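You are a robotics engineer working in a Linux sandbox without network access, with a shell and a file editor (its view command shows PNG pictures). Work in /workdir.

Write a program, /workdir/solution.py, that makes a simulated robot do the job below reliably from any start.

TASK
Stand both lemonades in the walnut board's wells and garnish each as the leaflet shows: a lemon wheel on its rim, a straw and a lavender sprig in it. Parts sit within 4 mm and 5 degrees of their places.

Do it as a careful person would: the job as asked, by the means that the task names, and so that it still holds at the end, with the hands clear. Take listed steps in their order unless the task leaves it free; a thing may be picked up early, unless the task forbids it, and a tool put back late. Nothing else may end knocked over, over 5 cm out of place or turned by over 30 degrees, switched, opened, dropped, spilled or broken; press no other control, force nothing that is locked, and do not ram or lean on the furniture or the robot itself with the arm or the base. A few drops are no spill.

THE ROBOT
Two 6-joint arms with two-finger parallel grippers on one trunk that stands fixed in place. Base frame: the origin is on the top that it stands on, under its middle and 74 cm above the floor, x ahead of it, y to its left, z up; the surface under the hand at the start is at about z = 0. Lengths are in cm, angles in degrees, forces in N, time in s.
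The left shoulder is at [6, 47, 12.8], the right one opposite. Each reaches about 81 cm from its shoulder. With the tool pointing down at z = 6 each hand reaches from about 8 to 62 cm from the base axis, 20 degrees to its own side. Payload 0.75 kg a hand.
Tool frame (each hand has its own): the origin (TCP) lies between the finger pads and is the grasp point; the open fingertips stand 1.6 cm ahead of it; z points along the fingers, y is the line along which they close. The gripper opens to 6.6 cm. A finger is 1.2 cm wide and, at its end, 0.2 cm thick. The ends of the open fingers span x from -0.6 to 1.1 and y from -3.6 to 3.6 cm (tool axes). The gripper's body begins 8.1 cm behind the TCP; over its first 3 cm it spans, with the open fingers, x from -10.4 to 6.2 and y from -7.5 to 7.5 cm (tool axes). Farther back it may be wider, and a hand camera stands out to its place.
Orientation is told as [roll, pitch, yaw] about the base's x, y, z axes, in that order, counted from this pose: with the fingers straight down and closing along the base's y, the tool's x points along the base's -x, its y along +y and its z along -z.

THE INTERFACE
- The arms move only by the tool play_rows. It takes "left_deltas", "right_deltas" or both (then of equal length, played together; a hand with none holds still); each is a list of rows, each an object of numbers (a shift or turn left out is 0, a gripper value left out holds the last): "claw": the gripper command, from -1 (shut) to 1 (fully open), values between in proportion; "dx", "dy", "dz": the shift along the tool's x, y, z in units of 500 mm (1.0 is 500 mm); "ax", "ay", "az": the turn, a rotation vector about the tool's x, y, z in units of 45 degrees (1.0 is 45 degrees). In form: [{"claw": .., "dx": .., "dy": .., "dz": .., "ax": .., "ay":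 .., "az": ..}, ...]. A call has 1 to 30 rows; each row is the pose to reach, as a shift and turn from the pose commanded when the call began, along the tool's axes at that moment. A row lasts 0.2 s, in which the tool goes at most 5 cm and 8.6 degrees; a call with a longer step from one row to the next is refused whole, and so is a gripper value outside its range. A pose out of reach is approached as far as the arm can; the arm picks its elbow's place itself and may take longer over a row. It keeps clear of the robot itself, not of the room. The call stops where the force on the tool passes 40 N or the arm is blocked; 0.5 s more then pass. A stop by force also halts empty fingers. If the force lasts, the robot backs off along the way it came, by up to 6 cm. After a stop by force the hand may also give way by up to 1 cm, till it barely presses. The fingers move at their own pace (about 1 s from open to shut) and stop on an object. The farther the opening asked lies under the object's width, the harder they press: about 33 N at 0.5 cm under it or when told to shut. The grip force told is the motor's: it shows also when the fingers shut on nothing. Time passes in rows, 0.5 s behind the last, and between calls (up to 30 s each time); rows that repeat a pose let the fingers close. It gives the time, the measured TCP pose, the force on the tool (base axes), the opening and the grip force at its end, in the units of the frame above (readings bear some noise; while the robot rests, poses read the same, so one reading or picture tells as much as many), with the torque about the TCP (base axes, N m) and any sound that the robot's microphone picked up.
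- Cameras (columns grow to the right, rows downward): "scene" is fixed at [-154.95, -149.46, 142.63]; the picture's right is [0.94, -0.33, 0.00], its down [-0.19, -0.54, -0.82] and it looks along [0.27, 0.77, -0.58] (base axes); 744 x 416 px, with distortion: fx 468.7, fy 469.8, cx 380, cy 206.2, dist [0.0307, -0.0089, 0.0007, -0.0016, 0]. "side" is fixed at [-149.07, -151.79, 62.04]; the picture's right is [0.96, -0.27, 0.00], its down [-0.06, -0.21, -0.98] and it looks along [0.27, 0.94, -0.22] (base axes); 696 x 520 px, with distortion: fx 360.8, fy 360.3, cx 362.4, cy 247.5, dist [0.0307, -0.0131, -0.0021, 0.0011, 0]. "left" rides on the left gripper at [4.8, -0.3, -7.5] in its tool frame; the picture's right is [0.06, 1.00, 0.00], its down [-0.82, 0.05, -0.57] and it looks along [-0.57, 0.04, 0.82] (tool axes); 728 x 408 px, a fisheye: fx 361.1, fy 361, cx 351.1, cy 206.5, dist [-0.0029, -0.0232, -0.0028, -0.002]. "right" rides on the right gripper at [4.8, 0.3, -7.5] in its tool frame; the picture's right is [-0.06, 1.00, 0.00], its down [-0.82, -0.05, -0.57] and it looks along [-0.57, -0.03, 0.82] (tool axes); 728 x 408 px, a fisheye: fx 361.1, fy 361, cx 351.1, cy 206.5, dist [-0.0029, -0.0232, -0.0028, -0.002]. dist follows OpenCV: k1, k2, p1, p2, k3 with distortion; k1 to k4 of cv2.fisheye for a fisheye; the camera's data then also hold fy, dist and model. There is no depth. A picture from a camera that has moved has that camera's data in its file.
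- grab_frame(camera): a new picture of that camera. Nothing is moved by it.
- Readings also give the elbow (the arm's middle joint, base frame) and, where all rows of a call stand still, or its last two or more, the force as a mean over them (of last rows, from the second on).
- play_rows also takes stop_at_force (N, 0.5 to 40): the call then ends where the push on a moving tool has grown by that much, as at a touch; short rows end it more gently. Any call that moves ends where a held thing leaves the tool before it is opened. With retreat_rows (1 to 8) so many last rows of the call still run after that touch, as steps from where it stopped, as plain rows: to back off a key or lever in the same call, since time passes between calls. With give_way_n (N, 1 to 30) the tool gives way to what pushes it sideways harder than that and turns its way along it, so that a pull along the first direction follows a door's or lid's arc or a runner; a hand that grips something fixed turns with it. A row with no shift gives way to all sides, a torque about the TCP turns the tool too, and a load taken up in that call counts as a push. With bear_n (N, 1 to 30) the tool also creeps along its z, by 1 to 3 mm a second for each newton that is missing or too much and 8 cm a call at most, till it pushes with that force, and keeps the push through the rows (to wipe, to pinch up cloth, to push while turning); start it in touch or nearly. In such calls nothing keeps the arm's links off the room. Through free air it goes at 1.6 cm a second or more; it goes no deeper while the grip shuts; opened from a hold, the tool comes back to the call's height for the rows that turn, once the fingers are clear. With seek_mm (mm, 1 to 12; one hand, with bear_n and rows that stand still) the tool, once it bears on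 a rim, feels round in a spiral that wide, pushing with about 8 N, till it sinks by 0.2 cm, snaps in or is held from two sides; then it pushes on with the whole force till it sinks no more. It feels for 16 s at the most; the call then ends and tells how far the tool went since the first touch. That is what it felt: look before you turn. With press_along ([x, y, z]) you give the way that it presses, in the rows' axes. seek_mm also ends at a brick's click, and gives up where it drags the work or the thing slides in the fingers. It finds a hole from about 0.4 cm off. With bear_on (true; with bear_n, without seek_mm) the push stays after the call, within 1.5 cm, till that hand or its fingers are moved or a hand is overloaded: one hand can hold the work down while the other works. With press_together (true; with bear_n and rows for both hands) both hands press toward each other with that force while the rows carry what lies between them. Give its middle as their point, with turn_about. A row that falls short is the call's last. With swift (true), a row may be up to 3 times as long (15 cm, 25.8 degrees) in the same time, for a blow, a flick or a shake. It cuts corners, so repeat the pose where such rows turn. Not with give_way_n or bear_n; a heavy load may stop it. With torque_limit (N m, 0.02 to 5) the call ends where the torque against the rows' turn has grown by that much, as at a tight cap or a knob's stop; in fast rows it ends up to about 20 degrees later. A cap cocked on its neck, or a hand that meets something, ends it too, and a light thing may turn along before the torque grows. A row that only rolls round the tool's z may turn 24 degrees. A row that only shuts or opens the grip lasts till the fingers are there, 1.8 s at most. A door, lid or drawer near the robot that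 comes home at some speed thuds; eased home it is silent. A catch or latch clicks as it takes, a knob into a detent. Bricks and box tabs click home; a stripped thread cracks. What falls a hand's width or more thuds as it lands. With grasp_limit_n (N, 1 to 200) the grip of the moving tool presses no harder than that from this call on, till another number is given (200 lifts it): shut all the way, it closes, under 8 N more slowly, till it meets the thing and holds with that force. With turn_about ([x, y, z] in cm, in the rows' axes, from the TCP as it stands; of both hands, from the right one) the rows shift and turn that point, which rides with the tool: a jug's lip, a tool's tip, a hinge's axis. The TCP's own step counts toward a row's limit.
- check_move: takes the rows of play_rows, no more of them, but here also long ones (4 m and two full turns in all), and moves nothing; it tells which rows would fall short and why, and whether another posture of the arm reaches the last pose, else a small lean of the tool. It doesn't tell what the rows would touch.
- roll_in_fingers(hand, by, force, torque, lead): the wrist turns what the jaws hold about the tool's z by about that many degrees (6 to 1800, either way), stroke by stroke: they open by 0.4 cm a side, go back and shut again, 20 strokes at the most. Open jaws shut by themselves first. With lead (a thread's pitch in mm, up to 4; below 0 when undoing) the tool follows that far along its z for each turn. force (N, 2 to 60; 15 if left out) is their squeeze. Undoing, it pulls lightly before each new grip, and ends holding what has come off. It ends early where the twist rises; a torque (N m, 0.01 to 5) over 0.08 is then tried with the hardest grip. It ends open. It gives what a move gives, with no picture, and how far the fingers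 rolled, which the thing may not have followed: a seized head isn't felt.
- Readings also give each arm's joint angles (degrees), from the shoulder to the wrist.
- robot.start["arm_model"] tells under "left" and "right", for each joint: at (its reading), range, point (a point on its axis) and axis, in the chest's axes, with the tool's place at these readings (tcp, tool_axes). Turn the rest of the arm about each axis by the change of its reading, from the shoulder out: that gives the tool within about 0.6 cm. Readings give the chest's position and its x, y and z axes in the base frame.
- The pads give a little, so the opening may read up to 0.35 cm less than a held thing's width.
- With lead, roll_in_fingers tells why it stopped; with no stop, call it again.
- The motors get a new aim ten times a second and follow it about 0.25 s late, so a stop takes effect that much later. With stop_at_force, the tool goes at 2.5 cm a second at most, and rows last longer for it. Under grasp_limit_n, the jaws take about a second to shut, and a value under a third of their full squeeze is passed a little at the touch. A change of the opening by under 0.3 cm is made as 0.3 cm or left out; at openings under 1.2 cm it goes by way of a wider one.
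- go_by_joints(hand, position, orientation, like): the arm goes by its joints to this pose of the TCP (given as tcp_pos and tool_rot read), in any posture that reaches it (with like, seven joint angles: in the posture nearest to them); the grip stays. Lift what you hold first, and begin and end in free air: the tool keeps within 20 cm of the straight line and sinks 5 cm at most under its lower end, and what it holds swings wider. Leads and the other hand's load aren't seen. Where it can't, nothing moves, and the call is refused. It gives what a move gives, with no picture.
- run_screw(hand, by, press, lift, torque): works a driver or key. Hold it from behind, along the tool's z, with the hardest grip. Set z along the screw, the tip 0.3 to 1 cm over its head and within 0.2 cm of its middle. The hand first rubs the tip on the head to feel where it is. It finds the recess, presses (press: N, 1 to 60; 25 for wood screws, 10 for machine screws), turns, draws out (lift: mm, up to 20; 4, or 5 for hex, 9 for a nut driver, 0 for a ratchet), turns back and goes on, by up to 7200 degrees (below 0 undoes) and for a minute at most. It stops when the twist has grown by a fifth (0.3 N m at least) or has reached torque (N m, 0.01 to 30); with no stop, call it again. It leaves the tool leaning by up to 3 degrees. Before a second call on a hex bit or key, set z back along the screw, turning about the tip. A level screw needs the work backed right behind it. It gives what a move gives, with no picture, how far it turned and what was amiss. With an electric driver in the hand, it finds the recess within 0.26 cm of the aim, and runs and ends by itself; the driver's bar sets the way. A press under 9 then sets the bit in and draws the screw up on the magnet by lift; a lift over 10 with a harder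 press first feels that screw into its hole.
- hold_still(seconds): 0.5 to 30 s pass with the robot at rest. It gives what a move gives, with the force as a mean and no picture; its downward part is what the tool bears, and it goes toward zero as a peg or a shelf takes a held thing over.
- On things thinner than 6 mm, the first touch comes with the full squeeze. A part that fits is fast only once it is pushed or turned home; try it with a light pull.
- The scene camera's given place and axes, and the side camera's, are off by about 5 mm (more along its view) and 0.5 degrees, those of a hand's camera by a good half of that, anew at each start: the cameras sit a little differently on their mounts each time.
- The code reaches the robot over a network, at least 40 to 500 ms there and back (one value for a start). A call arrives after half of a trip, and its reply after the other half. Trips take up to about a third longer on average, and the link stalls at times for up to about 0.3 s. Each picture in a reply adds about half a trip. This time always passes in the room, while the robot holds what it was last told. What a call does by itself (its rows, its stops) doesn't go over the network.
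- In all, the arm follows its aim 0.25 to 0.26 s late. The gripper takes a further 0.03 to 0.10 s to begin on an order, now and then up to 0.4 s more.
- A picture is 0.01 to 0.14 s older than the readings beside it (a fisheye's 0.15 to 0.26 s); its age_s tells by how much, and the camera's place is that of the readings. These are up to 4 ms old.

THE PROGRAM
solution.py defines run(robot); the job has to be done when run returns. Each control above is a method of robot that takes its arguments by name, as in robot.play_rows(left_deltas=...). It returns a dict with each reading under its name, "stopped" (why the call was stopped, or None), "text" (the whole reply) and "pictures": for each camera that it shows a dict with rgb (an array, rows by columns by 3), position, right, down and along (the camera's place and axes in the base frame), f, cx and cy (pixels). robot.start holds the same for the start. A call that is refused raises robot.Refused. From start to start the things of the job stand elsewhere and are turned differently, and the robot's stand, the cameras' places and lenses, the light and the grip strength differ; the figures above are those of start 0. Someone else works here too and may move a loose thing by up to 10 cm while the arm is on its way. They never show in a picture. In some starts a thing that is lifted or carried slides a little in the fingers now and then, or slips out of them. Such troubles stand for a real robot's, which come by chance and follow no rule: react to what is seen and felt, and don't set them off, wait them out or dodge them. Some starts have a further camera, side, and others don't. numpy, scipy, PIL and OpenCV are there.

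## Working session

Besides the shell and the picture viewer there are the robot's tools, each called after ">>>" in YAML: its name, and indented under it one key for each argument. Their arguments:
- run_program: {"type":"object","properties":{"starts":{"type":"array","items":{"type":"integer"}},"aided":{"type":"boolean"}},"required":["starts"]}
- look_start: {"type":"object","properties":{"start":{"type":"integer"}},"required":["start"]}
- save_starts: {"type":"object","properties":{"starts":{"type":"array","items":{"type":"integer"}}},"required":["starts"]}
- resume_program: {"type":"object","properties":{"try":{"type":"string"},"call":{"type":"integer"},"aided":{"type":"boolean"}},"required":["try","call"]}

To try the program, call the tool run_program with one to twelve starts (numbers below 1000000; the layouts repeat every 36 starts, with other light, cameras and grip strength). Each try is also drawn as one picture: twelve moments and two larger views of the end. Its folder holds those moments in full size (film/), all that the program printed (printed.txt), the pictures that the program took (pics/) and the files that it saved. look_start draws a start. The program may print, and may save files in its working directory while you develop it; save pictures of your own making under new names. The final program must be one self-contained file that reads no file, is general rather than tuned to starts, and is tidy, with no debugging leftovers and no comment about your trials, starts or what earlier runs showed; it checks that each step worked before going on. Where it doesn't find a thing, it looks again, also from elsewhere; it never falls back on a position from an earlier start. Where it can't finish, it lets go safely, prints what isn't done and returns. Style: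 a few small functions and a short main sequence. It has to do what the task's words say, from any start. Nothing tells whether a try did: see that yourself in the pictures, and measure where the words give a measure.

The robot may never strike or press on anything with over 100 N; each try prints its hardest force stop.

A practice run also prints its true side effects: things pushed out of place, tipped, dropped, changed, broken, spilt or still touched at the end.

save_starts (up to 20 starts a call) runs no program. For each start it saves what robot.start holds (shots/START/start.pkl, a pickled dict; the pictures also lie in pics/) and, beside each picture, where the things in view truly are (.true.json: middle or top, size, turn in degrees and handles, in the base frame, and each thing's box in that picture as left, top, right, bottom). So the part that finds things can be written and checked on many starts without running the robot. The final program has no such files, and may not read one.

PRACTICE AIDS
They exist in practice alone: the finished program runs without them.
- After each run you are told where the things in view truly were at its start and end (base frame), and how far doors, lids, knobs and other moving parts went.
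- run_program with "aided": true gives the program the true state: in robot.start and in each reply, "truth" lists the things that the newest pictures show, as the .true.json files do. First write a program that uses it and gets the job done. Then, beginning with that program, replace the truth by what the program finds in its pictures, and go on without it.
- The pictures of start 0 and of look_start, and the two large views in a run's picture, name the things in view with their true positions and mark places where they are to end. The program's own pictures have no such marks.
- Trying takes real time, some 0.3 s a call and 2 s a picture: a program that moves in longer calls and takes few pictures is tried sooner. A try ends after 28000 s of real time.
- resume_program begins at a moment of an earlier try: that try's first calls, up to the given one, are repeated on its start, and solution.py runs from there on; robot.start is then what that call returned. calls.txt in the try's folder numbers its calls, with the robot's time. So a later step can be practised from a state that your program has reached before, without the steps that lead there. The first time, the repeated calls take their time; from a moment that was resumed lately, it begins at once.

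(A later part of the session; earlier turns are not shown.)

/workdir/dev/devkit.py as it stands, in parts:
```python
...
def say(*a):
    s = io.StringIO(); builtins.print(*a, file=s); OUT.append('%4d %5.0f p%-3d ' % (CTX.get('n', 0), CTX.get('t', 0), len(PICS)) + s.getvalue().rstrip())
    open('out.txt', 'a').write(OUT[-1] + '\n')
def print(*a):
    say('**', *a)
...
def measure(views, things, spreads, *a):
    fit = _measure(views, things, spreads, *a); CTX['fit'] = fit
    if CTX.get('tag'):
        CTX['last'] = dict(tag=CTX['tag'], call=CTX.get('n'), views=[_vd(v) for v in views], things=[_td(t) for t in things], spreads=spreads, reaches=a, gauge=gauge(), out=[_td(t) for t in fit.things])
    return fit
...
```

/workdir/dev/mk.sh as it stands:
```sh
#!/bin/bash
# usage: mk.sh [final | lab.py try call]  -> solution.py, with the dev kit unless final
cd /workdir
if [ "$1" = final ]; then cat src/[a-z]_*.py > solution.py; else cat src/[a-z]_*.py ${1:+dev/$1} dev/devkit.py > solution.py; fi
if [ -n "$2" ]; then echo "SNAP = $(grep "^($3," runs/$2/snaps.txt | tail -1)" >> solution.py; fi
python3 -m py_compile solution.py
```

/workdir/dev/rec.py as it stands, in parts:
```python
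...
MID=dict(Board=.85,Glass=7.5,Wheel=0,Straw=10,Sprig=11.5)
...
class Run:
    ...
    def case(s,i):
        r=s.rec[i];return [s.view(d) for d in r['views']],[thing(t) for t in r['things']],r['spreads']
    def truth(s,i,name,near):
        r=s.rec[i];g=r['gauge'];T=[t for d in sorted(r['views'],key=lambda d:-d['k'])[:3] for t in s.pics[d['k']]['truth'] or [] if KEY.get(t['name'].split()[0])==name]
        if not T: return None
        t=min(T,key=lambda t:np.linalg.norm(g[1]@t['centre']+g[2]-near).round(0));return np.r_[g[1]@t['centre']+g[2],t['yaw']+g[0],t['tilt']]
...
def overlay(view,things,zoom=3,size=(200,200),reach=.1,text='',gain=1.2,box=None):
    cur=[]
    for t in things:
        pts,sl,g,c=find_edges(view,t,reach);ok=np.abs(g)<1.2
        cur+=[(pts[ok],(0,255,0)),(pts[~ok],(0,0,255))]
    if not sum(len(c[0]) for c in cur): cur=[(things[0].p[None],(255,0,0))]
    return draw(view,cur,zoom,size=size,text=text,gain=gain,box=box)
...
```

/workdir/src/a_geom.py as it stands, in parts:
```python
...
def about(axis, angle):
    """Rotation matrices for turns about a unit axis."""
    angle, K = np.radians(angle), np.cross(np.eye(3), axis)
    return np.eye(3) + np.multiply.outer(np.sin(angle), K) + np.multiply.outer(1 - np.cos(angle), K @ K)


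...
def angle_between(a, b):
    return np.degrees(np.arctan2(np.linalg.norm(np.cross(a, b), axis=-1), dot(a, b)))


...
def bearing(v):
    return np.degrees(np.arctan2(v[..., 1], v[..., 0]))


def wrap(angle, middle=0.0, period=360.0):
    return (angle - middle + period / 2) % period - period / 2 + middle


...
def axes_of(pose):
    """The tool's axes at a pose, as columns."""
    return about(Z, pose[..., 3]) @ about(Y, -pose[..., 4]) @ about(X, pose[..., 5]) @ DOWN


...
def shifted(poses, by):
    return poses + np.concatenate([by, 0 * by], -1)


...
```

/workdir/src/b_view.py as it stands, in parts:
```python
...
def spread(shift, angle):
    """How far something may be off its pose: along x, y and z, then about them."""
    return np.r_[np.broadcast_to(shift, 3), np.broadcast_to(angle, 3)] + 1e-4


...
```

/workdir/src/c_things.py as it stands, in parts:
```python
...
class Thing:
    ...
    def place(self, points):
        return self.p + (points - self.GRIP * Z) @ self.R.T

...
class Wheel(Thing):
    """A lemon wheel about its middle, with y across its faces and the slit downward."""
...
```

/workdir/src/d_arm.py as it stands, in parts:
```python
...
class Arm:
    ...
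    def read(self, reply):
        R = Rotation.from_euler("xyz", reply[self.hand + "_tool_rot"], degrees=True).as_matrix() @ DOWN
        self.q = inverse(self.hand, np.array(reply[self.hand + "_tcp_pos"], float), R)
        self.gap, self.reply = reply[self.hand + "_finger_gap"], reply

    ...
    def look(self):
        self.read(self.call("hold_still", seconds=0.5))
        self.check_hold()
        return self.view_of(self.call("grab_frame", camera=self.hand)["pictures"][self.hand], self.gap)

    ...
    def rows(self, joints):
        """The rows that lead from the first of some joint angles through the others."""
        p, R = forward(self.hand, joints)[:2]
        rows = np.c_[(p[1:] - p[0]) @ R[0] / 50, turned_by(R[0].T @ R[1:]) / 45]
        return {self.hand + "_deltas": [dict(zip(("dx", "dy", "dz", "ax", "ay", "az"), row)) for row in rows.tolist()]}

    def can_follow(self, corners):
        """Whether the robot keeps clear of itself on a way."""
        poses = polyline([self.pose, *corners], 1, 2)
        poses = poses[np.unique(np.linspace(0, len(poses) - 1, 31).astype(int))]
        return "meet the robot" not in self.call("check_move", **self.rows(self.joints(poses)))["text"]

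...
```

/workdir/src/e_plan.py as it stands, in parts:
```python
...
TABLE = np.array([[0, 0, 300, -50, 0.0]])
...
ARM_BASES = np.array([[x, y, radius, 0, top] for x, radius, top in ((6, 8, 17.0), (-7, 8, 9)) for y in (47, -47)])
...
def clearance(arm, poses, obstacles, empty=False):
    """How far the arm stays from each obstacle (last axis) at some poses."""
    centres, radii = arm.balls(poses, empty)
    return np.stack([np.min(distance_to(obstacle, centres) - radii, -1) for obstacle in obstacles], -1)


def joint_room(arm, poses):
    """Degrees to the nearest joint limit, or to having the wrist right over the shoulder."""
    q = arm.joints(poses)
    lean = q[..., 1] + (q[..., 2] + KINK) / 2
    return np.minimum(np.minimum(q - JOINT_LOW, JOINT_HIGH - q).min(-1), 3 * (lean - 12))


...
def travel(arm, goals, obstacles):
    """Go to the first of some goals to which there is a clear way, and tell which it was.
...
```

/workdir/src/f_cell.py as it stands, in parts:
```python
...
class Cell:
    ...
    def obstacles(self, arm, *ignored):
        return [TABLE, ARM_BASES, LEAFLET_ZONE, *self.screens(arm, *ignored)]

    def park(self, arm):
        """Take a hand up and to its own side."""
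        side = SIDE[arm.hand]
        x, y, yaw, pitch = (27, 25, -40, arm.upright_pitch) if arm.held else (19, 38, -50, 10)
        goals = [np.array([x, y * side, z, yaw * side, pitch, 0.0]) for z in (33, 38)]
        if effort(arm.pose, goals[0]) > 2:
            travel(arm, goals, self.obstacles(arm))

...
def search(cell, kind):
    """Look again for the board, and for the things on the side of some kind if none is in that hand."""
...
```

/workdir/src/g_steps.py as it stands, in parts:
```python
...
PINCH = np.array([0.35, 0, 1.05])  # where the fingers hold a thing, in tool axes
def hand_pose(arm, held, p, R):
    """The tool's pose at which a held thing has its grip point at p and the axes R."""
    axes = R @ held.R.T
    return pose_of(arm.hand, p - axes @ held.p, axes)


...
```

```bash
cd /workdir; cat > dev/lab4.py <<'E'


def lab(cell):
    arm = cell.arms['right']; arm.look(); cell.park(arm)
    for at, yaw in (((6.9, -31.8), -4), ((2.1, -32.8), 30), ((2.5, -31.1), 12)):
        for spin, start in ((0, [8, -22, 24, 0, 20, 0]), (180, [14, -24, 24, 170, 20, 0])):
            travel(arm, [np.array(start, float)], cell.obstacles(arm))
            for tilt in (0, 7, 14, 21):
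                s = ''
                for pitch in (-30, -15, 0, 10, 20, 28, 35, 42, 50, 58, 66):
                    held = Wheel(PINCH, axes_of(np.array([0, 0, 0, 0, pitch, 0.0])).T)
                    R = about(Z, yaw) @ about(X, -tilt) @ about(Z, spin)
                    pose = hand_pose(arm, held, np.r_[at, 4.9], R)
                    room = joint_room(arm, pose); c = clearance(arm, pose, [ARM_BASES, TABLE], True)
                    ok = room > 0 and arm.can_follow([shifted(pose, 14 * Z + 8 * Y), shifted(pose, 2 * Y), pose])
                    ok2 = ok and arm.can_follow([shifted(pose, 14 * Z + 8 * Y), shifted(pose, 2 * Y), pose, shifted(pose, 4.5 * Z)])
                    s += ' %3d:%s%4.1f' % (pitch, 'J' if room <= 0 else '#' if ok2 else '+' if ok else '.', c[0])
                say('MAP', at, spin, tilt, s)
E
dev/mk.sh lab4.py 028_start1 412
```

```text
(no output)
```

>>> resume_program:
  try: "028_start1"
  call: 412
  aided: true

```text
start 1: the program ran to its end; ended at 829 s after 454 calls; force stops 0; side effects: none; picture: runs/029_start1/film.png
truly, at the start (base frame, cm): walnut serving board middle [15.5, -6.9, 0.9], turned -90.0 degrees; slim lemonade glass middle [7.0, 14.1, 7.5], turned -61.0 degrees; slit lemon wheel middle [7.3, -26.2, 3.2], turned -4.0 degrees; copper straw middle [23.4, -28.9, 10.6], turned -108.0 degrees; cut lavender sprig middle [27.2, 5.2, 11.2], turned -105.0 degrees; slim lemonade glass middle [7.8, 25.9, 7.5], turned -58.0 degrees; slit lemon wheel middle [6.9, -31.8, 3.2], turned -4.0 degrees; copper straw middle [21.7, -34.2, 10.6], turned -108.0 degrees; cut lavender sprig middle [33.3, 17.7, 11.2], turned -90.0 degrees; bamboo straw holder middle [22.6, -31.5, 2.5], turned -108.0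 degrees; leaflet middle [44.4, -11.8, 13.3], turned -98.0 degrees; steel garnish dish middle [10.4, -29.2, 1.8], turned -94.0 degrees; white bud vase middle [32.2, 20.0, 3.5], turned -88.0 degrees
truly, at the end (base frame, cm): walnut serving board middle [15.5, -6.9, 0.9], turned -90.0 degrees; slim lemonade glass middle [15.5, -1.0, 8.3], turned -65.0 degrees; slit lemon wheel middle [15.4, 1.7, 15.4], turned 92.0 degrees; copper straw middle [23.4, -28.9, 10.6], turned -108.0 degrees; cut lavender sprig middle [26.9, 5.2, 11.2], turned -104.0 degrees; slim lemonade glass middle [15.4, -12.9, 8.3], turned -52.0 degrees; slit lemon wheel middle [6.9, -31.8, 3.2], turned -4.0 degrees; copper straw middle [21.7, -34.2, 10.6], turned -108.0 degrees; cut lavender sprig middle [33.3, 17.7, 11.2], turned -90.0 degrees; white bud vase middle [27.2, 7.8, 3.5], turned -104.0 degrees; steel garnish dish middle [10.4, -29.2, 1.8], turned -94.0 degrees; bamboo straw holder middle [22.6, -31.5, 2.5], turned -108.0 degrees; leaflet middle [44.4, -11.8, 13.3], turned -98.0 degrees; white bud vase middle [32.2, 20.0, 3.5], turned -88.0 degrees
```

```bash
cd /workdir; grep MAP runs/029_start1/out.txt | cut -c21-; tail -3 runs/029_start1/out.txt | cut -c1-200; cat runs/029_start1/printed.txt | tail -5
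```

```text
(6.9, -31.8) 0 0  -30:# 0.7 -15:#-0.4   0:.-1.0  10:.-0.9  20:.-0.4  28:. 0.2  35:. 0.6  42:. 0.9  50:. 1.3  58:. 1.4  66:J 0.5
(6.9, -31.8) 0 7  -30:# 1.6 -15:# 1.0   0:# 0.5  10:# 0.6  20:. 0.9  28:. 1.3  35:. 1.5  42:. 1.8  50:. 2.0  58:. 2.1  66:. 1.3
(6.9, -31.8) 0 14  -30:# 2.4 -15:# 2.2   0:# 2.0  10:# 2.1  20:# 2.3  28:# 2.4  35:# 2.5  42:+ 2.5  50:. 2.4  58:. 2.4  66:. 2.2
(6.9, -31.8) 0 21  -30:# 2.9 -15:# 3.0   0:# 3.0  10:# 3.0  20:# 3.0  28:# 3.0  35:# 2.9  42:# 2.9  50:+ 2.8  58:+ 2.8  66:. 2.7
(6.9, -31.8) 180 0  -30:. 0.9 -15:.-0.2   0:.-0.9  10:#-0.9  20:#-0.5  28:# 0.0  35:# 0.5  42:# 0.8  50:# 1.2  58:# 1.6  66:# 1.7
(6.9, -31.8) 180 7  -30:. 1.7 -15:. 1.1   0:# 0.5  10:# 0.5  20:# 0.8  28:# 1.3  35:# 1.4  42:# 1.6  50:# 1.9  58:# 2.0  66:# 2.0
(6.9, -31.8) 180 14  -30:# 2.4 -15:# 2.3   0:# 2.1  10:# 2.1  20:# 2.2  28:# 2.3  35:# 2.4  42:# 2.4  50:# 2.4  58:# 2.3  66:# 2.3
(6.9, -31.8) 180 21  -30:# 3.0 -15:# 3.0   0:# 3.0  10:# 3.0  20:# 2.9  28:# 2.9  35:# 2.9  42:# 2.8  50:# 2.8  58:# 2.7  66:# 2.6
(2.1, -32.8) 0 0  -30:# 1.7 -15:. 0.7   0:.-0.9  10:.-1.6  20:.-1.9  28:.-1.9  35:.-1.7  42:.-1.3  50:.-0.8  58:.-1.3  66:J-1.7
(2.1, -32.8) 0 7  -30:# 2.1 -15:. 1.5   0:. 0.4  10:.-0.2  20:.-0.5  28:.-0.6  35:.-0.4  42:.-0.2  50:.-0.2  58:.-0.9  66:.-1.6
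(2.1, -32.8) 0 14  -30:# 2.5 -15:# 2.2   0:. 1.7  10:. 1.3  20:. 0.9  28:. 0.8  35:. 0.8  42:. 0.6  50:. 0.0  58:.-0.4  66:.-1.4
(2.1, -32.8) 0 21  -30:# 3.1 -15:# 2.8   0:+ 2.5  10:. 2.3  20:. 2.0  28:. 1.9  35:. 1.6  42:. 0.9  50:. 0.3  58:.-0.3  66:.-1.0
(2.1, -32.8) 180 0  -30:.-1.5 -15:.-2.0   0:.-1.5  10:.-0.7  20:. 0.3  28:. 0.8  35:. 1.4  42:# 1.7  50:# 2.0  58:# 2.2  66:# 2.4
(2.1, -32.8) 180 7  -30:.-1.1 -15:.-0.6   0:.-0.1  10:. 0.6  20:. 1.2  28:# 1.7  35:# 2.0  42:# 2.1  50:# 2.4  58:# 2.5  66:# 2.7
(2.1, -32.8) 180 14  -30:.-0.9 -15:. 0.9   0:. 1.4  10:. 1.7  20:# 2.1  28:# 2.3  35:# 2.5  42:# 2.6  50:# 2.8  58:# 2.9  66:# 2.9
(2.1, -32.8) 180 21  -30:.-0.5 -15:. 1.9   0:. 2.3  10:+ 2.5  20:# 2.7  28:# 2.9  35:# 3.0  42:# 3.1  50:# 3.1  58:# 3.1  66:# 3.1
(2.5, -31.1) 0 0  -30:# 1.8 -15:# 0.7   0:# 0.1  10:. 0.2  20:. 0.6  28:. 1.1  35:. 1.6  42:. 1.5  50:. 0.8  58:.-0.1  66:J-1.5
(2.5, -31.1) 0 7  -30:# 2.6 -15:# 2.0   0:# 1.6  10:# 1.6  20:# 1.9  28:# 2.4  35:# 2.5  42:# 2.3  50:. 1.5  58:. 0.7  66:.-0.7
(2.5, -31.1) 0 14  -30:# 3.4 -15:# 3.3   0:# 3.1  10:# 3.1  20:# 3.3  28:# 3.4  35:# 3.5  42:# 3.1  50:# 2.2  58:# 1.4  66:# 0.2
(2.5, -31.1) 0 21  -30:# 3.9 -15:# 4.0   0:# 4.0  10:# 4.0  20:# 4.0  28:# 4.0  35:# 4.0  42:# 3.9  50:# 3.0  58:# 2.1  66:# 1.1
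(2.5, -31.1) 180 0  -30:. 1.6 -15:. 0.7   0:# 0.1  10:# 0.1  20:# 0.5  28:# 1.0  35:# 1.5  42:# 1.8  50:# 2.1  58:# 2.5  66:# 2.7
(2.5, -31.1) 180 7  -30:# 2.4 -15:# 2.0   0:# 1.6  10:# 1.6  20:# 1.9  28:# 2.3  35:# 2.5  42:# 2.7  50:# 2.9  58:# 3.0  66:# 3.1
(2.5, -31.1) 180 14  -30:# 3.2 -15:# 3.3   0:# 3.1  10:# 3.1  20:# 3.3  28:# 3.4  35:# 3.4  42:# 3.4  50:# 3.4  58:# 3.4  66:# 3.3
(2.5, -31.1) 180 21  -30:# 4.0 -15:# 4.0   0:# 4.0  10:# 4.0  20:# 4.0  28:# 4.0  35:# 3.9  42:# 3.9  50:# 3.8  58:# 3.7  66:# 3.6
 844   810 p3   MAP (2.5, -31.1) 180 14  -30:# 3.2 -15:# 3.3   0:# 3.1  10:# 3.1  20:# 3.3  28:# 3.4  35:# 3.4  42:# 3.4  50:# 3.4  58:# 3.4  66:# 3.3
 866   810 p3   MAP (2.5, -31.1) 180 21  -30:# 4.0 -15:# 4.0   0:# 4.0  10:# 4.0  20:# 4.0  28:# 4.0  35:# 3.9  42:# 3.9  50:# 3.8  58:# 3.7  66:# 3.6
 866   810 p3   real 100 s cpu 2
```

```bash
cd /workdir; awk '$2>=2640 && $2<=2700' runs/028_start1/out.txt | cut -c1-150; echo; awk '$2>=1835 && $2<=1880' runs/028_start16/out.txt | cut -c1-150; echo; awk '$2>=2540 && $2<=2590' runs/028_start21/out.txt | cut -c1-150; grep -n "" runs/028_start1/calls.txt | sed -n 1500,1504p | cut -c1-300
```

```text
1555  2658 p323   compare #122 Wheel at [14.74  1.69 15.44] tilt 2.81 yaw 89.7 | err [-0.17  0.09  0.04] true tilt 2 yawerr 0.3 | q 30:65/39:49/41:65/
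1555  2658 p323   in_place Wheel 0 YES [-0.16  0.19  0.04]
1555  2658 p323 ADVANCE Straw 0 {}
1555  2658 p323  PLACE
1561  2672 p323    settle 2 ok [0.15 0.02 0.13] [ 0.12  0.   -0.56] F [1.2, 0.6, 1.6]

1017  1844 p226    settle 7 ok [ 0.06  0.06 -0.03] [-0.02 -0.03  0.05] F [-0.8, 1.1, -1.0]
1019  1845 p227   RELEASE Sprig left lean [-0.13  0.06] believed-true [ 0.09 -0.07 -0.07] true z 13.8 tilt 0
1020  1848 p227   grip 6.6 left [ 18.05   6.14  24.6  -55.31  48.37   0.1 ] F [-0.1, 2.4, -1.4] gap 6.6
1021  1851 p227 ADVANCE Wheel 0 {}
1021  1851 p227  INSPECT
1035  1872 p231   compare #83 Wheel at [19.79  8.82 15.48] tilt 2.99 yaw 79.2 | err [-0.03  0.17  0.08] true tilt 2 yawerr -3.4 | q 47:79/24:79/35:65/
1035  1872 p231   in_place Wheel 0 NO [-0.05 -0.17  0.08]
1035  1872 p231   compare #84 Straw at [19.85  5.19 12.09] tilt 0.32 | err [-0.01  0.05  0.09] true tilt 0 | q 87:96/74:96/59:96/32:53 67:91/111:160/9
1035  1872 p231   in_place Straw 0 YES [-0.24  0.06  0.09]
1035  1872 p231   compare #85 Sprig at [17.09  6.65 13.83] tilt 7.29 | err [-0.16  0.14  0.43] true tilt 8 | q 28:61/33:63/48:70/14:18 67:91/111:160/9
1035  1872 p231   in_place Sprig 0 NO [1.13 1.98 0.25]
1035  1872 p231 ADVANCE Wheel 0 {'Whe0': 0, 'Spr0': 0}
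1035  1872 p231  PICK

1550  2561 p376   compare #128 Wheel at [17.49  7.57 15.43] tilt 3.12 yaw 89.0 | err [-0.01  0.05 -0.17] true tilt 31 yawerr 7.2 | q 6:65/12:79/23:79/
1550  2561 p376   in_place Wheel 0 NO [-0.15 -0.85  0.03]
1550  2561 p376   compare #129 Straw at [17.12  4.44 12.13] tilt 0.26 | err [-0.06  0.02  0.13] true tilt 0 | q 78:96/78:96/89:96/34:49 71:144/53:118/
1550  2561 p376   in_place Straw 0 YES [0.12 0.16 0.13]
1550  2561 p376 ADVANCE Sprig 0 {'Whe0': 0}
1550  2561 p376  PLACE
1556  2575 p376    settle 2 ok [-0.08 -0.08 -0.05] [-0.02  0.01 -0.24] F [0.9, -1.0, 0.9]
1500:1500 2568.9 s play_rows
1501:1501 2570.1 s hold_still
1502:1502 2570.3 s grab_frame
1503:1503 2571.7 s hold_still
1504:1504 2571.9 s grab_frame
```

```bash
cd /workdir; cat > dev/t_insp.py <<'E'
import sys,glob,re,numpy as np
kind=sys.argv[2];rows=[]
for d in sorted(glob.glob(f'/workdir/runs/{sys.argv[1]}')):
    mode=None
    for l in open(d+'/out.txt'):
        m=re.search(r'  (INSPECT|PLACE|PICK)',l)
        if m: mode=m[1]
        m=re.search(r'compare #(\d+) '+kind+r' at .*? tilt ([\d.]+).*err \[(.*?)\] true tilt (\d+)(?: yawerr (\S+))?',l)
        if m and mode==(sys.argv[3] if len(sys.argv)>3 else 'INSPECT'): rows.append([*map(float,m[3].split()),float(m[2]),float(m[4]),float(m[5] or 0),int(d.split('start')[-1]),int(m[1])])
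r=np.array(rows);np.set_printoptions(precision=2,suppress=True,linewidth=200)
g=r[r[:,4]<=4];print(len(r),len(g),'mean',g[:,:6].mean(0),'sd',g[:,:6].std(0));print('p95',np.percentile(np.abs(g[:,:6]),95,axis=0),'max',np.abs(g[:,:6]).max(0))
print('others',r[r[:,4]>4][:25])
E
python3 dev/t_insp.py '028_*' Wheel; python3 dev/t_insp.py '028_*' Straw | head -2; python3 dev/t_insp.py '028_*' Sprig | head -2; python3 dev/t_insp.py '028_*' Glass | head -2; grep -h -B12 "glass did not" runs/028_start{5,20}/out.txt | cut -c1-190
```

```text
187 177 mean [-0.02  0.    0.1   1.68  1.96  0.09] sd [0.12 0.16 0.06 0.9  0.19 3.15]
p95 [0.2  0.3  0.2  3.1  2.   5.14] max [ 0.46  0.64  0.35  3.98  2.   26.9 ]
others [[ -0.3    0.15   0.05   0.55   5.     0.9   14.    49.  ]
 [  0.5   -0.02  -0.03   2.93  31.     6.8   21.   118.  ]
 [ -0.06  -0.    -0.05   2.67  31.     7.4   21.   121.  ]
 [  0.21   0.29  -0.36   2.79  31.     7.3   21.   122.  ]
 [  0.11  -0.05   0.13   2.44  31.     6.9   21.   123.  ]
 [  0.07   0.09  -0.15   3.07  31.     6.9   21.   124.  ]
 [  0.01   0.09  -0.19   2.75  31.     7.2   21.   127.  ]
 [ -0.01   0.05  -0.17   3.12  31.     7.2   21.   128.  ]
 [ -0.4    0.11   0.24   3.16  30.     6.9   21.   133.  ]
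 [ -0.52  -0.02   0.19   3.41  30.     6.9   21.   134.  ]]
158 134 mean [0.02 0.01 0.08 0.44 0.   0.  ] sd [0.08 0.09 0.12 0.26 0.   0.  ]
p95 [0.18 0.18 0.2  0.89 0.   0.  ] max [0.21 0.22 0.65 1.4  0.   0.  ]
60 11 mean [0.01 0.08 0.11 2.95 2.   0.  ] sd [0.16 0.17 0.15 1.35 1.65 0.  ]
p95 [0.29 0.36 0.35 4.75 4.   0.  ] max [0.43 0.5  0.47 4.8  4.   0.  ]
20 20 mean [-0.01  0.06  0.08  0.61  0.    0.  ] sd [0.1  0.09 0.07 0.39 0.   0.  ]
p95 [0.19 0.18 0.18 1.43 0.   0.  ] max [0.2  0.21 0.3  1.5  0.   0.  ]
 143   274 p29    grip 0 left [   1.97   22.08   12.79 -102.32   30.18    0.85] F [-0.7, -1.9, 2.5] gap 5.58
 144   276 p29  ADVANCE Glass 1 {}
 144   276 p29   PLACE
 150   286 p29     settle 4 ok [ 0.09 -0.01 -0.08] [ 0.09 -0.19 -0.05] F [0.4, 0.9, -3.9]
 162   304 p33    compare #4 Glass at [21.25 -7.63 11.44] tilt 1.05 | err [ 0.04 -0.06  0.04] true tilt 2 | q 47:123/60:124/33:79 138:170/111:146/8:40 sd 0.06 0.26
 168   313 p33     settle 6 NO [ 0.01  0.12 -0.15] [0.38 0.13 0.05] F [-1.9, 3.7, -6.0]
 172   318 p33     settle 4 ok [ 0.04 -0.06 -0.09] [-0.01  0.02  0.05] F [0.7, -4.2, -2.7]
 186   342 p37    compare #5 Glass at [21.29 -6.97  9.04] tilt 0.59 | err [ 0.18  0.5  -0.46] true tilt 1 | q 55:124/59:124/25:82 72:176/82:169/7:61 sd 0.08 0.28
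 191   348 p37     settle 5 ok [-0.02 -0.01 -0.03] [-0.1  -0.04 -0.2 ] F [-0.2, 0.3, -4.4]
 194   352 p37     settle 3 NO [ 0.07 -0.19  0.11] [-0.1  -0.05 -0.37] F [0.0, -1.0, -2.3]
 208   371 p41    compare #6 Glass at [21.09 -8.24  9.21] tilt 0.57 | err [-0.02  0.04  0.01] true tilt 0 | q 62:124/58:124/34:78 152:177/102:176/10:41 sd 0.06 0.28
 208   371 p41    in_place Glass 1 NO [-0.62  0.23  0.91]
 209   373 p41  ** the glass did not go into its place
--
 140   254 p29    grip 0 left [  9.71  19.96  12.81 -83.6   29.87  -0.71] F [0.9, 0.0, 0.2] gap 5.58
 141   256 p29  ADVANCE Glass 1 {}
 141   256 p29   PLACE
 144   262 p29     settle 1 ok [-0.    0.01 -0.1 ] [ 0.19 -0.1  -0.23] F [0.2, 0.1, -3.7]
 156   278 p33    compare #4 Glass at [14.57 -9.29 11.21] tilt 0.67 | err [0.04 0.18 0.01] true tilt 1 | q 31:119/56:124/37:81 148:178/130:162/8:40 sd 0.05 0.26
 162   286 p33     settle 6 NO [0.03 0.05 0.12] [ 0.33 -0.   -0.22] F [0.7, 0.2, -3.4]
 168   294 p33     settle 6 NO [ 0.   -0.19  0.12] [-0.36 -0.06 -0.04] F [0.3, -3.8, -3.0]
 180   306 p37    compare #5 Glass at [14.56 -9.    9.23] tilt 0.94 | err [ 0.12  0.56 -0.37] true tilt 1 | q 70:124/49:119/33:80 93:156/109:178/7:55 sd 0.06 0.29
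 181   308 p37     settle 1 ok [ 0.06  0.02 -0.01] [ 0.19 -0.07  0.1 ] F [0.7, -0.8, -5.0]
 184   312 p37     settle 3 NO [0.06 0.02 0.15] [-0.04  0.04 -0.04] F [-0.1, 1.0, -3.2]
 197   326 p41    compare #6 Glass at [14.46 -9.87  9.2 ] tilt 0.46 | err [0.03 0.09 0.  ] true tilt 0 | q 49:124/66:124/39:82 134:169/117:156/10:41 sd 0.06 0.24
 197   326 p41    in_place Glass 1 NO [-0.64  0.01  0.9 ]
 198   328 p41  ** the glass did not go into its place
```

```bash
cd /workdir; cat dev/lib.py dev/sheet.py | head -40; cat > /tmp/g1.py <<'E'
exec(open('/workdir/dev/rec.py').read())
ims=[]
for run in ('028_start5','028_start20'):
    R=Run(run);V,T,S=R.case(5);r=R.rec[5];fit=measure(V,T,S,*r['reaches']);tr=R.truth(5,'Glass',T[0].p)
    print(T[0].place(7.5*Z)-tr[:3],fit.things[0].place(7.5*Z)-tr[:3],[(v.p-T[0].p).round(0) for v in V],[(a.p-b.p).round(2) for a,b in zip(fit.views,V)])
    ims.append(np.hstack([overlay(v,fit.things[:1],2,(200,260)) for v in fit.views]))
cv2.imwrite('/tmp/a.png',np.vstack(ims))
E
python3 /tmp/g1.py
```

```text
import glob,pickle,sys,time,os,json
for f in sorted(glob.glob('/workdir/src/[a-z]_*.py')): exec(compile(open(f).read(),f,'exec'))
np.set_printoptions(precision=2,suppress=True,linewidth=200)
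class Fake:
    def __init__(s,start): s.start=start
KEY={'walnut': 'board', 'slim': 'glass', 'slit': 'wheel', 'copper': 'straw', 'cut': 'sprig', 'white': 'vase', 'bamboo': 'holder', 'steel': 'dish'}
import sys,glob,cv2,numpy as np
def sheet(files,out,cols=3,scale=1.0,flip=True):
    t=[]
    for f in files:
        im=cv2.imread(f) if isinstance(f,str) else f
        if isinstance(f,str):
            if flip and ('left' in f or 'right' in f): im=im[::-1,::-1].copy()
            im=cv2.resize(im,(728,408))
            cv2.putText(im,f.split('/')[-1][:-4],(5,18),0,0.6,(0,255,0),2)
        if scale!=1: im=cv2.resize(im,None,fx=scale,fy=scale,interpolation=cv2.INTER_AREA)
        t.append(im)
    while len(t)%cols: t.append(t[0]*0)
    cv2.imwrite(out,np.vstack([np.hstack(t[i:i+cols]) for i in range(0,len(t),cols)]))
if __name__=='__main__':
    sheet(sys.argv[4:],sys.argv[1],int(sys.argv[2]),float(sys.argv[3]))
[ 0.05 -0.03  0.  ] [ 0.18  0.5  -0.46] [array([  8., -27.,  10.]), array([-18., -10.,   7.]), array([-2.,  8.,  5.])] [array([ 0.13,  0.35, -0.8 ]), array([-0.06,  0.66, -0.63]), array([0.02, 0.44, 0.05])]
[ 0.02  0.21 -0.02] [ 0.12  0.56 -0.37] [array([ 14., -18.,   9.]), array([-16., -15.,   6.]), array([-2.,  8.,  5.])] [array([ 0.59,  0.23, -0.64]), array([-0.09,  0.48, -0.77]), array([ 0.2 , -0.09,  0.07])]
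```

View /tmp/a.png

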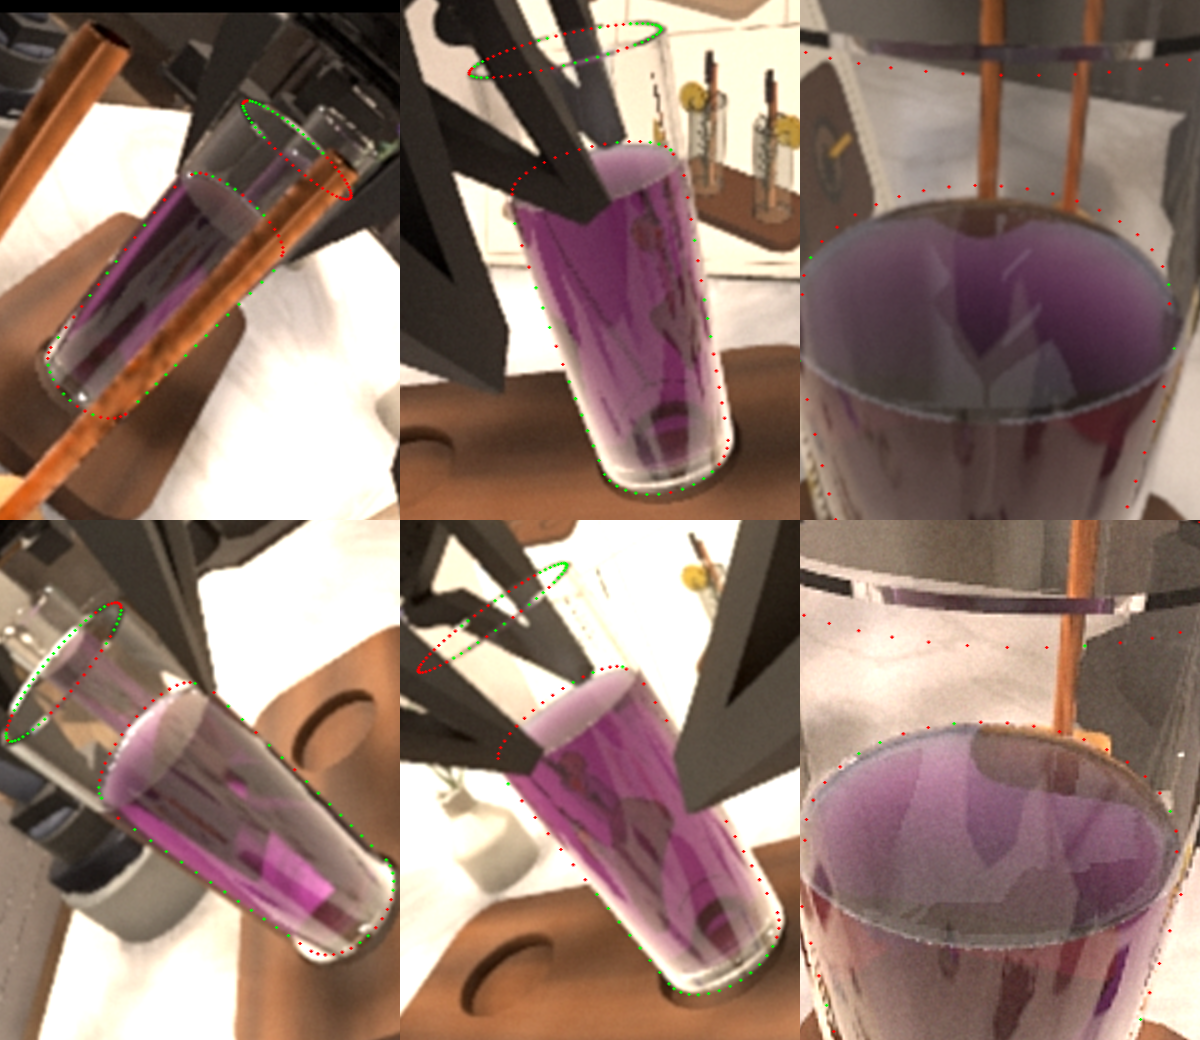

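```bash
cd /workdir; cat > dev/t_cmp.py <<'E'
exec(open('/workdir/dev/rec.py').read())
from multiprocessing import Pool
def modes(R):
    M={};mode=None
    for l in open(R.dir+'/out.txt'):
        m=re.search(r'  (INSPECT|PLACE|PICK)',l)
        if m: mode=m[1]
        m=re.search(r'(compare|sight) #(\d+) (\w+)',l)
        if m: M[int(m[2])]=(m[1],m[3],mode)
    return M
def error(R,i,t):
    n=type(t).__name__;m=t.place(MID[n]*Z);tr=R.truth(i,n,m)
    if tr is None: return None
    return np.r_[m-tr[:3],wrap(bearing(t.R[:,0])-tr[3],0,180) if n=='Wheel' else 0,angle_between(t.R[:,2],Z),tr[4]]
def bench(pattern,want,variants,limit=99):
    global _job
    def _job(d):
        R=Run(d.split('/')[-1]);out=[]
        for i,m in [x for x in modes(R).items() if x[1]==want][:limit]:
            V,T,S=R.case(i);E=[error(R,i,f(V,T,S)) for f in variants]
            if all(e is not None for e in E): out.append((d.split('start')[-1],i,np.array(E)))
        return out
    with Pool(2) as p: out=sum(p.map(_job,sorted(glob.glob(f'/workdir/runs/{pattern}'))),[])
    E=np.array([o[2] for o in out]);good=E[:,0,5]<=4
    for j in range(len(variants)):
        e=E[good,j];print(want,j,len(e),'mean',e[:,:5].mean(0),'sd',e[:,:5].std(0),'p95',np.percentile(np.abs(e[:,:4]),95,axis=0),'max',np.abs(e[:,:4]).max(0))
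    return out
FULL=(1.5,.8,.4,.15,.08)
def plain(V,T,S): return measure(V,T,S,FULL).things[0]
def two(V,T,S): return max((measure(V,T,S,FULL[i:]) for i in (0,2)),key=lambda f:f.hits.sum()).things[0]
E
cat > /tmp/b1.py <<'E'
exec(open('/workdir/dev/t_cmp.py').read())
for k in ('Glass','Wheel'): bench('028_*',('compare',k,'PLACE'),[plain,two],6)
def loose(V,T,S):
    S=list(S);S[len(V)]=spread(.6,(3,3,10));return two(V,T,S)
bench('028_*',('compare','Wheel','INSPECT'),[plain,two,loose],8)
E
time python3 /tmp/b1.py
```

```text
('compare', 'Glass', 'PLACE') 0 60 mean [-0.03  0.08  0.04  0.    0.67] sd [0.09 0.14 0.12 0.   0.37] p95 [0.18 0.39 0.23 0.  ] max [0.19 0.56 0.46 0.  ]
('compare', 'Glass', 'PLACE') 1 60 mean [-0.03  0.07  0.06  0.    0.66] sd [0.08 0.11 0.08 0.   0.4 ] p95 [0.14 0.25 0.18 0.  ] max [0.18 0.44 0.24 0.  ]
('compare', 'Wheel', 'PLACE') 0 59 mean [-0.02  0.01  0.   -0.29  0.45] sd [0.13 0.1  0.07 0.83 0.29] p95 [0.24 0.19 0.11 1.64] max [0.3  0.31 0.25 3.18]
('compare', 'Wheel', 'PLACE') 1 59 mean [-0.02  0.01  0.   -0.22  0.46] sd [0.13 0.1  0.07 0.75 0.29] p95 [0.24 0.2  0.14 1.54] max [0.3  0.31 0.25 1.99]
('compare', 'Wheel', 'INSPECT') 0 79 mean [-0.04  0.01  0.08 -0.22  1.31] sd [0.11 0.15 0.04 1.82 0.81] p95 [0.2  0.31 0.16 3.4 ] max [0.26 0.46 0.18 8.77]
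('compare', 'Wheel', 'INSPECT') 1 79 mean [-0.04  0.02  0.08 -0.25  1.31] sd [0.11 0.14 0.04 1.81 0.81] p95 [0.2  0.3  0.16 3.24] max [0.26 0.46 0.2  8.84]
('compare', 'Wheel', 'INSPECT') 2 79 mean [-0.02  0.01  0.09 -0.4   2.97] sd [0.11 0.13 0.05 2.14 1.96] p95 [0.21 0.25 0.16 4.5 ] max [0.29 0.46 0.23 5.56]
real	2m59.943s
user	5m43.394s
sys	0m0.811s
```

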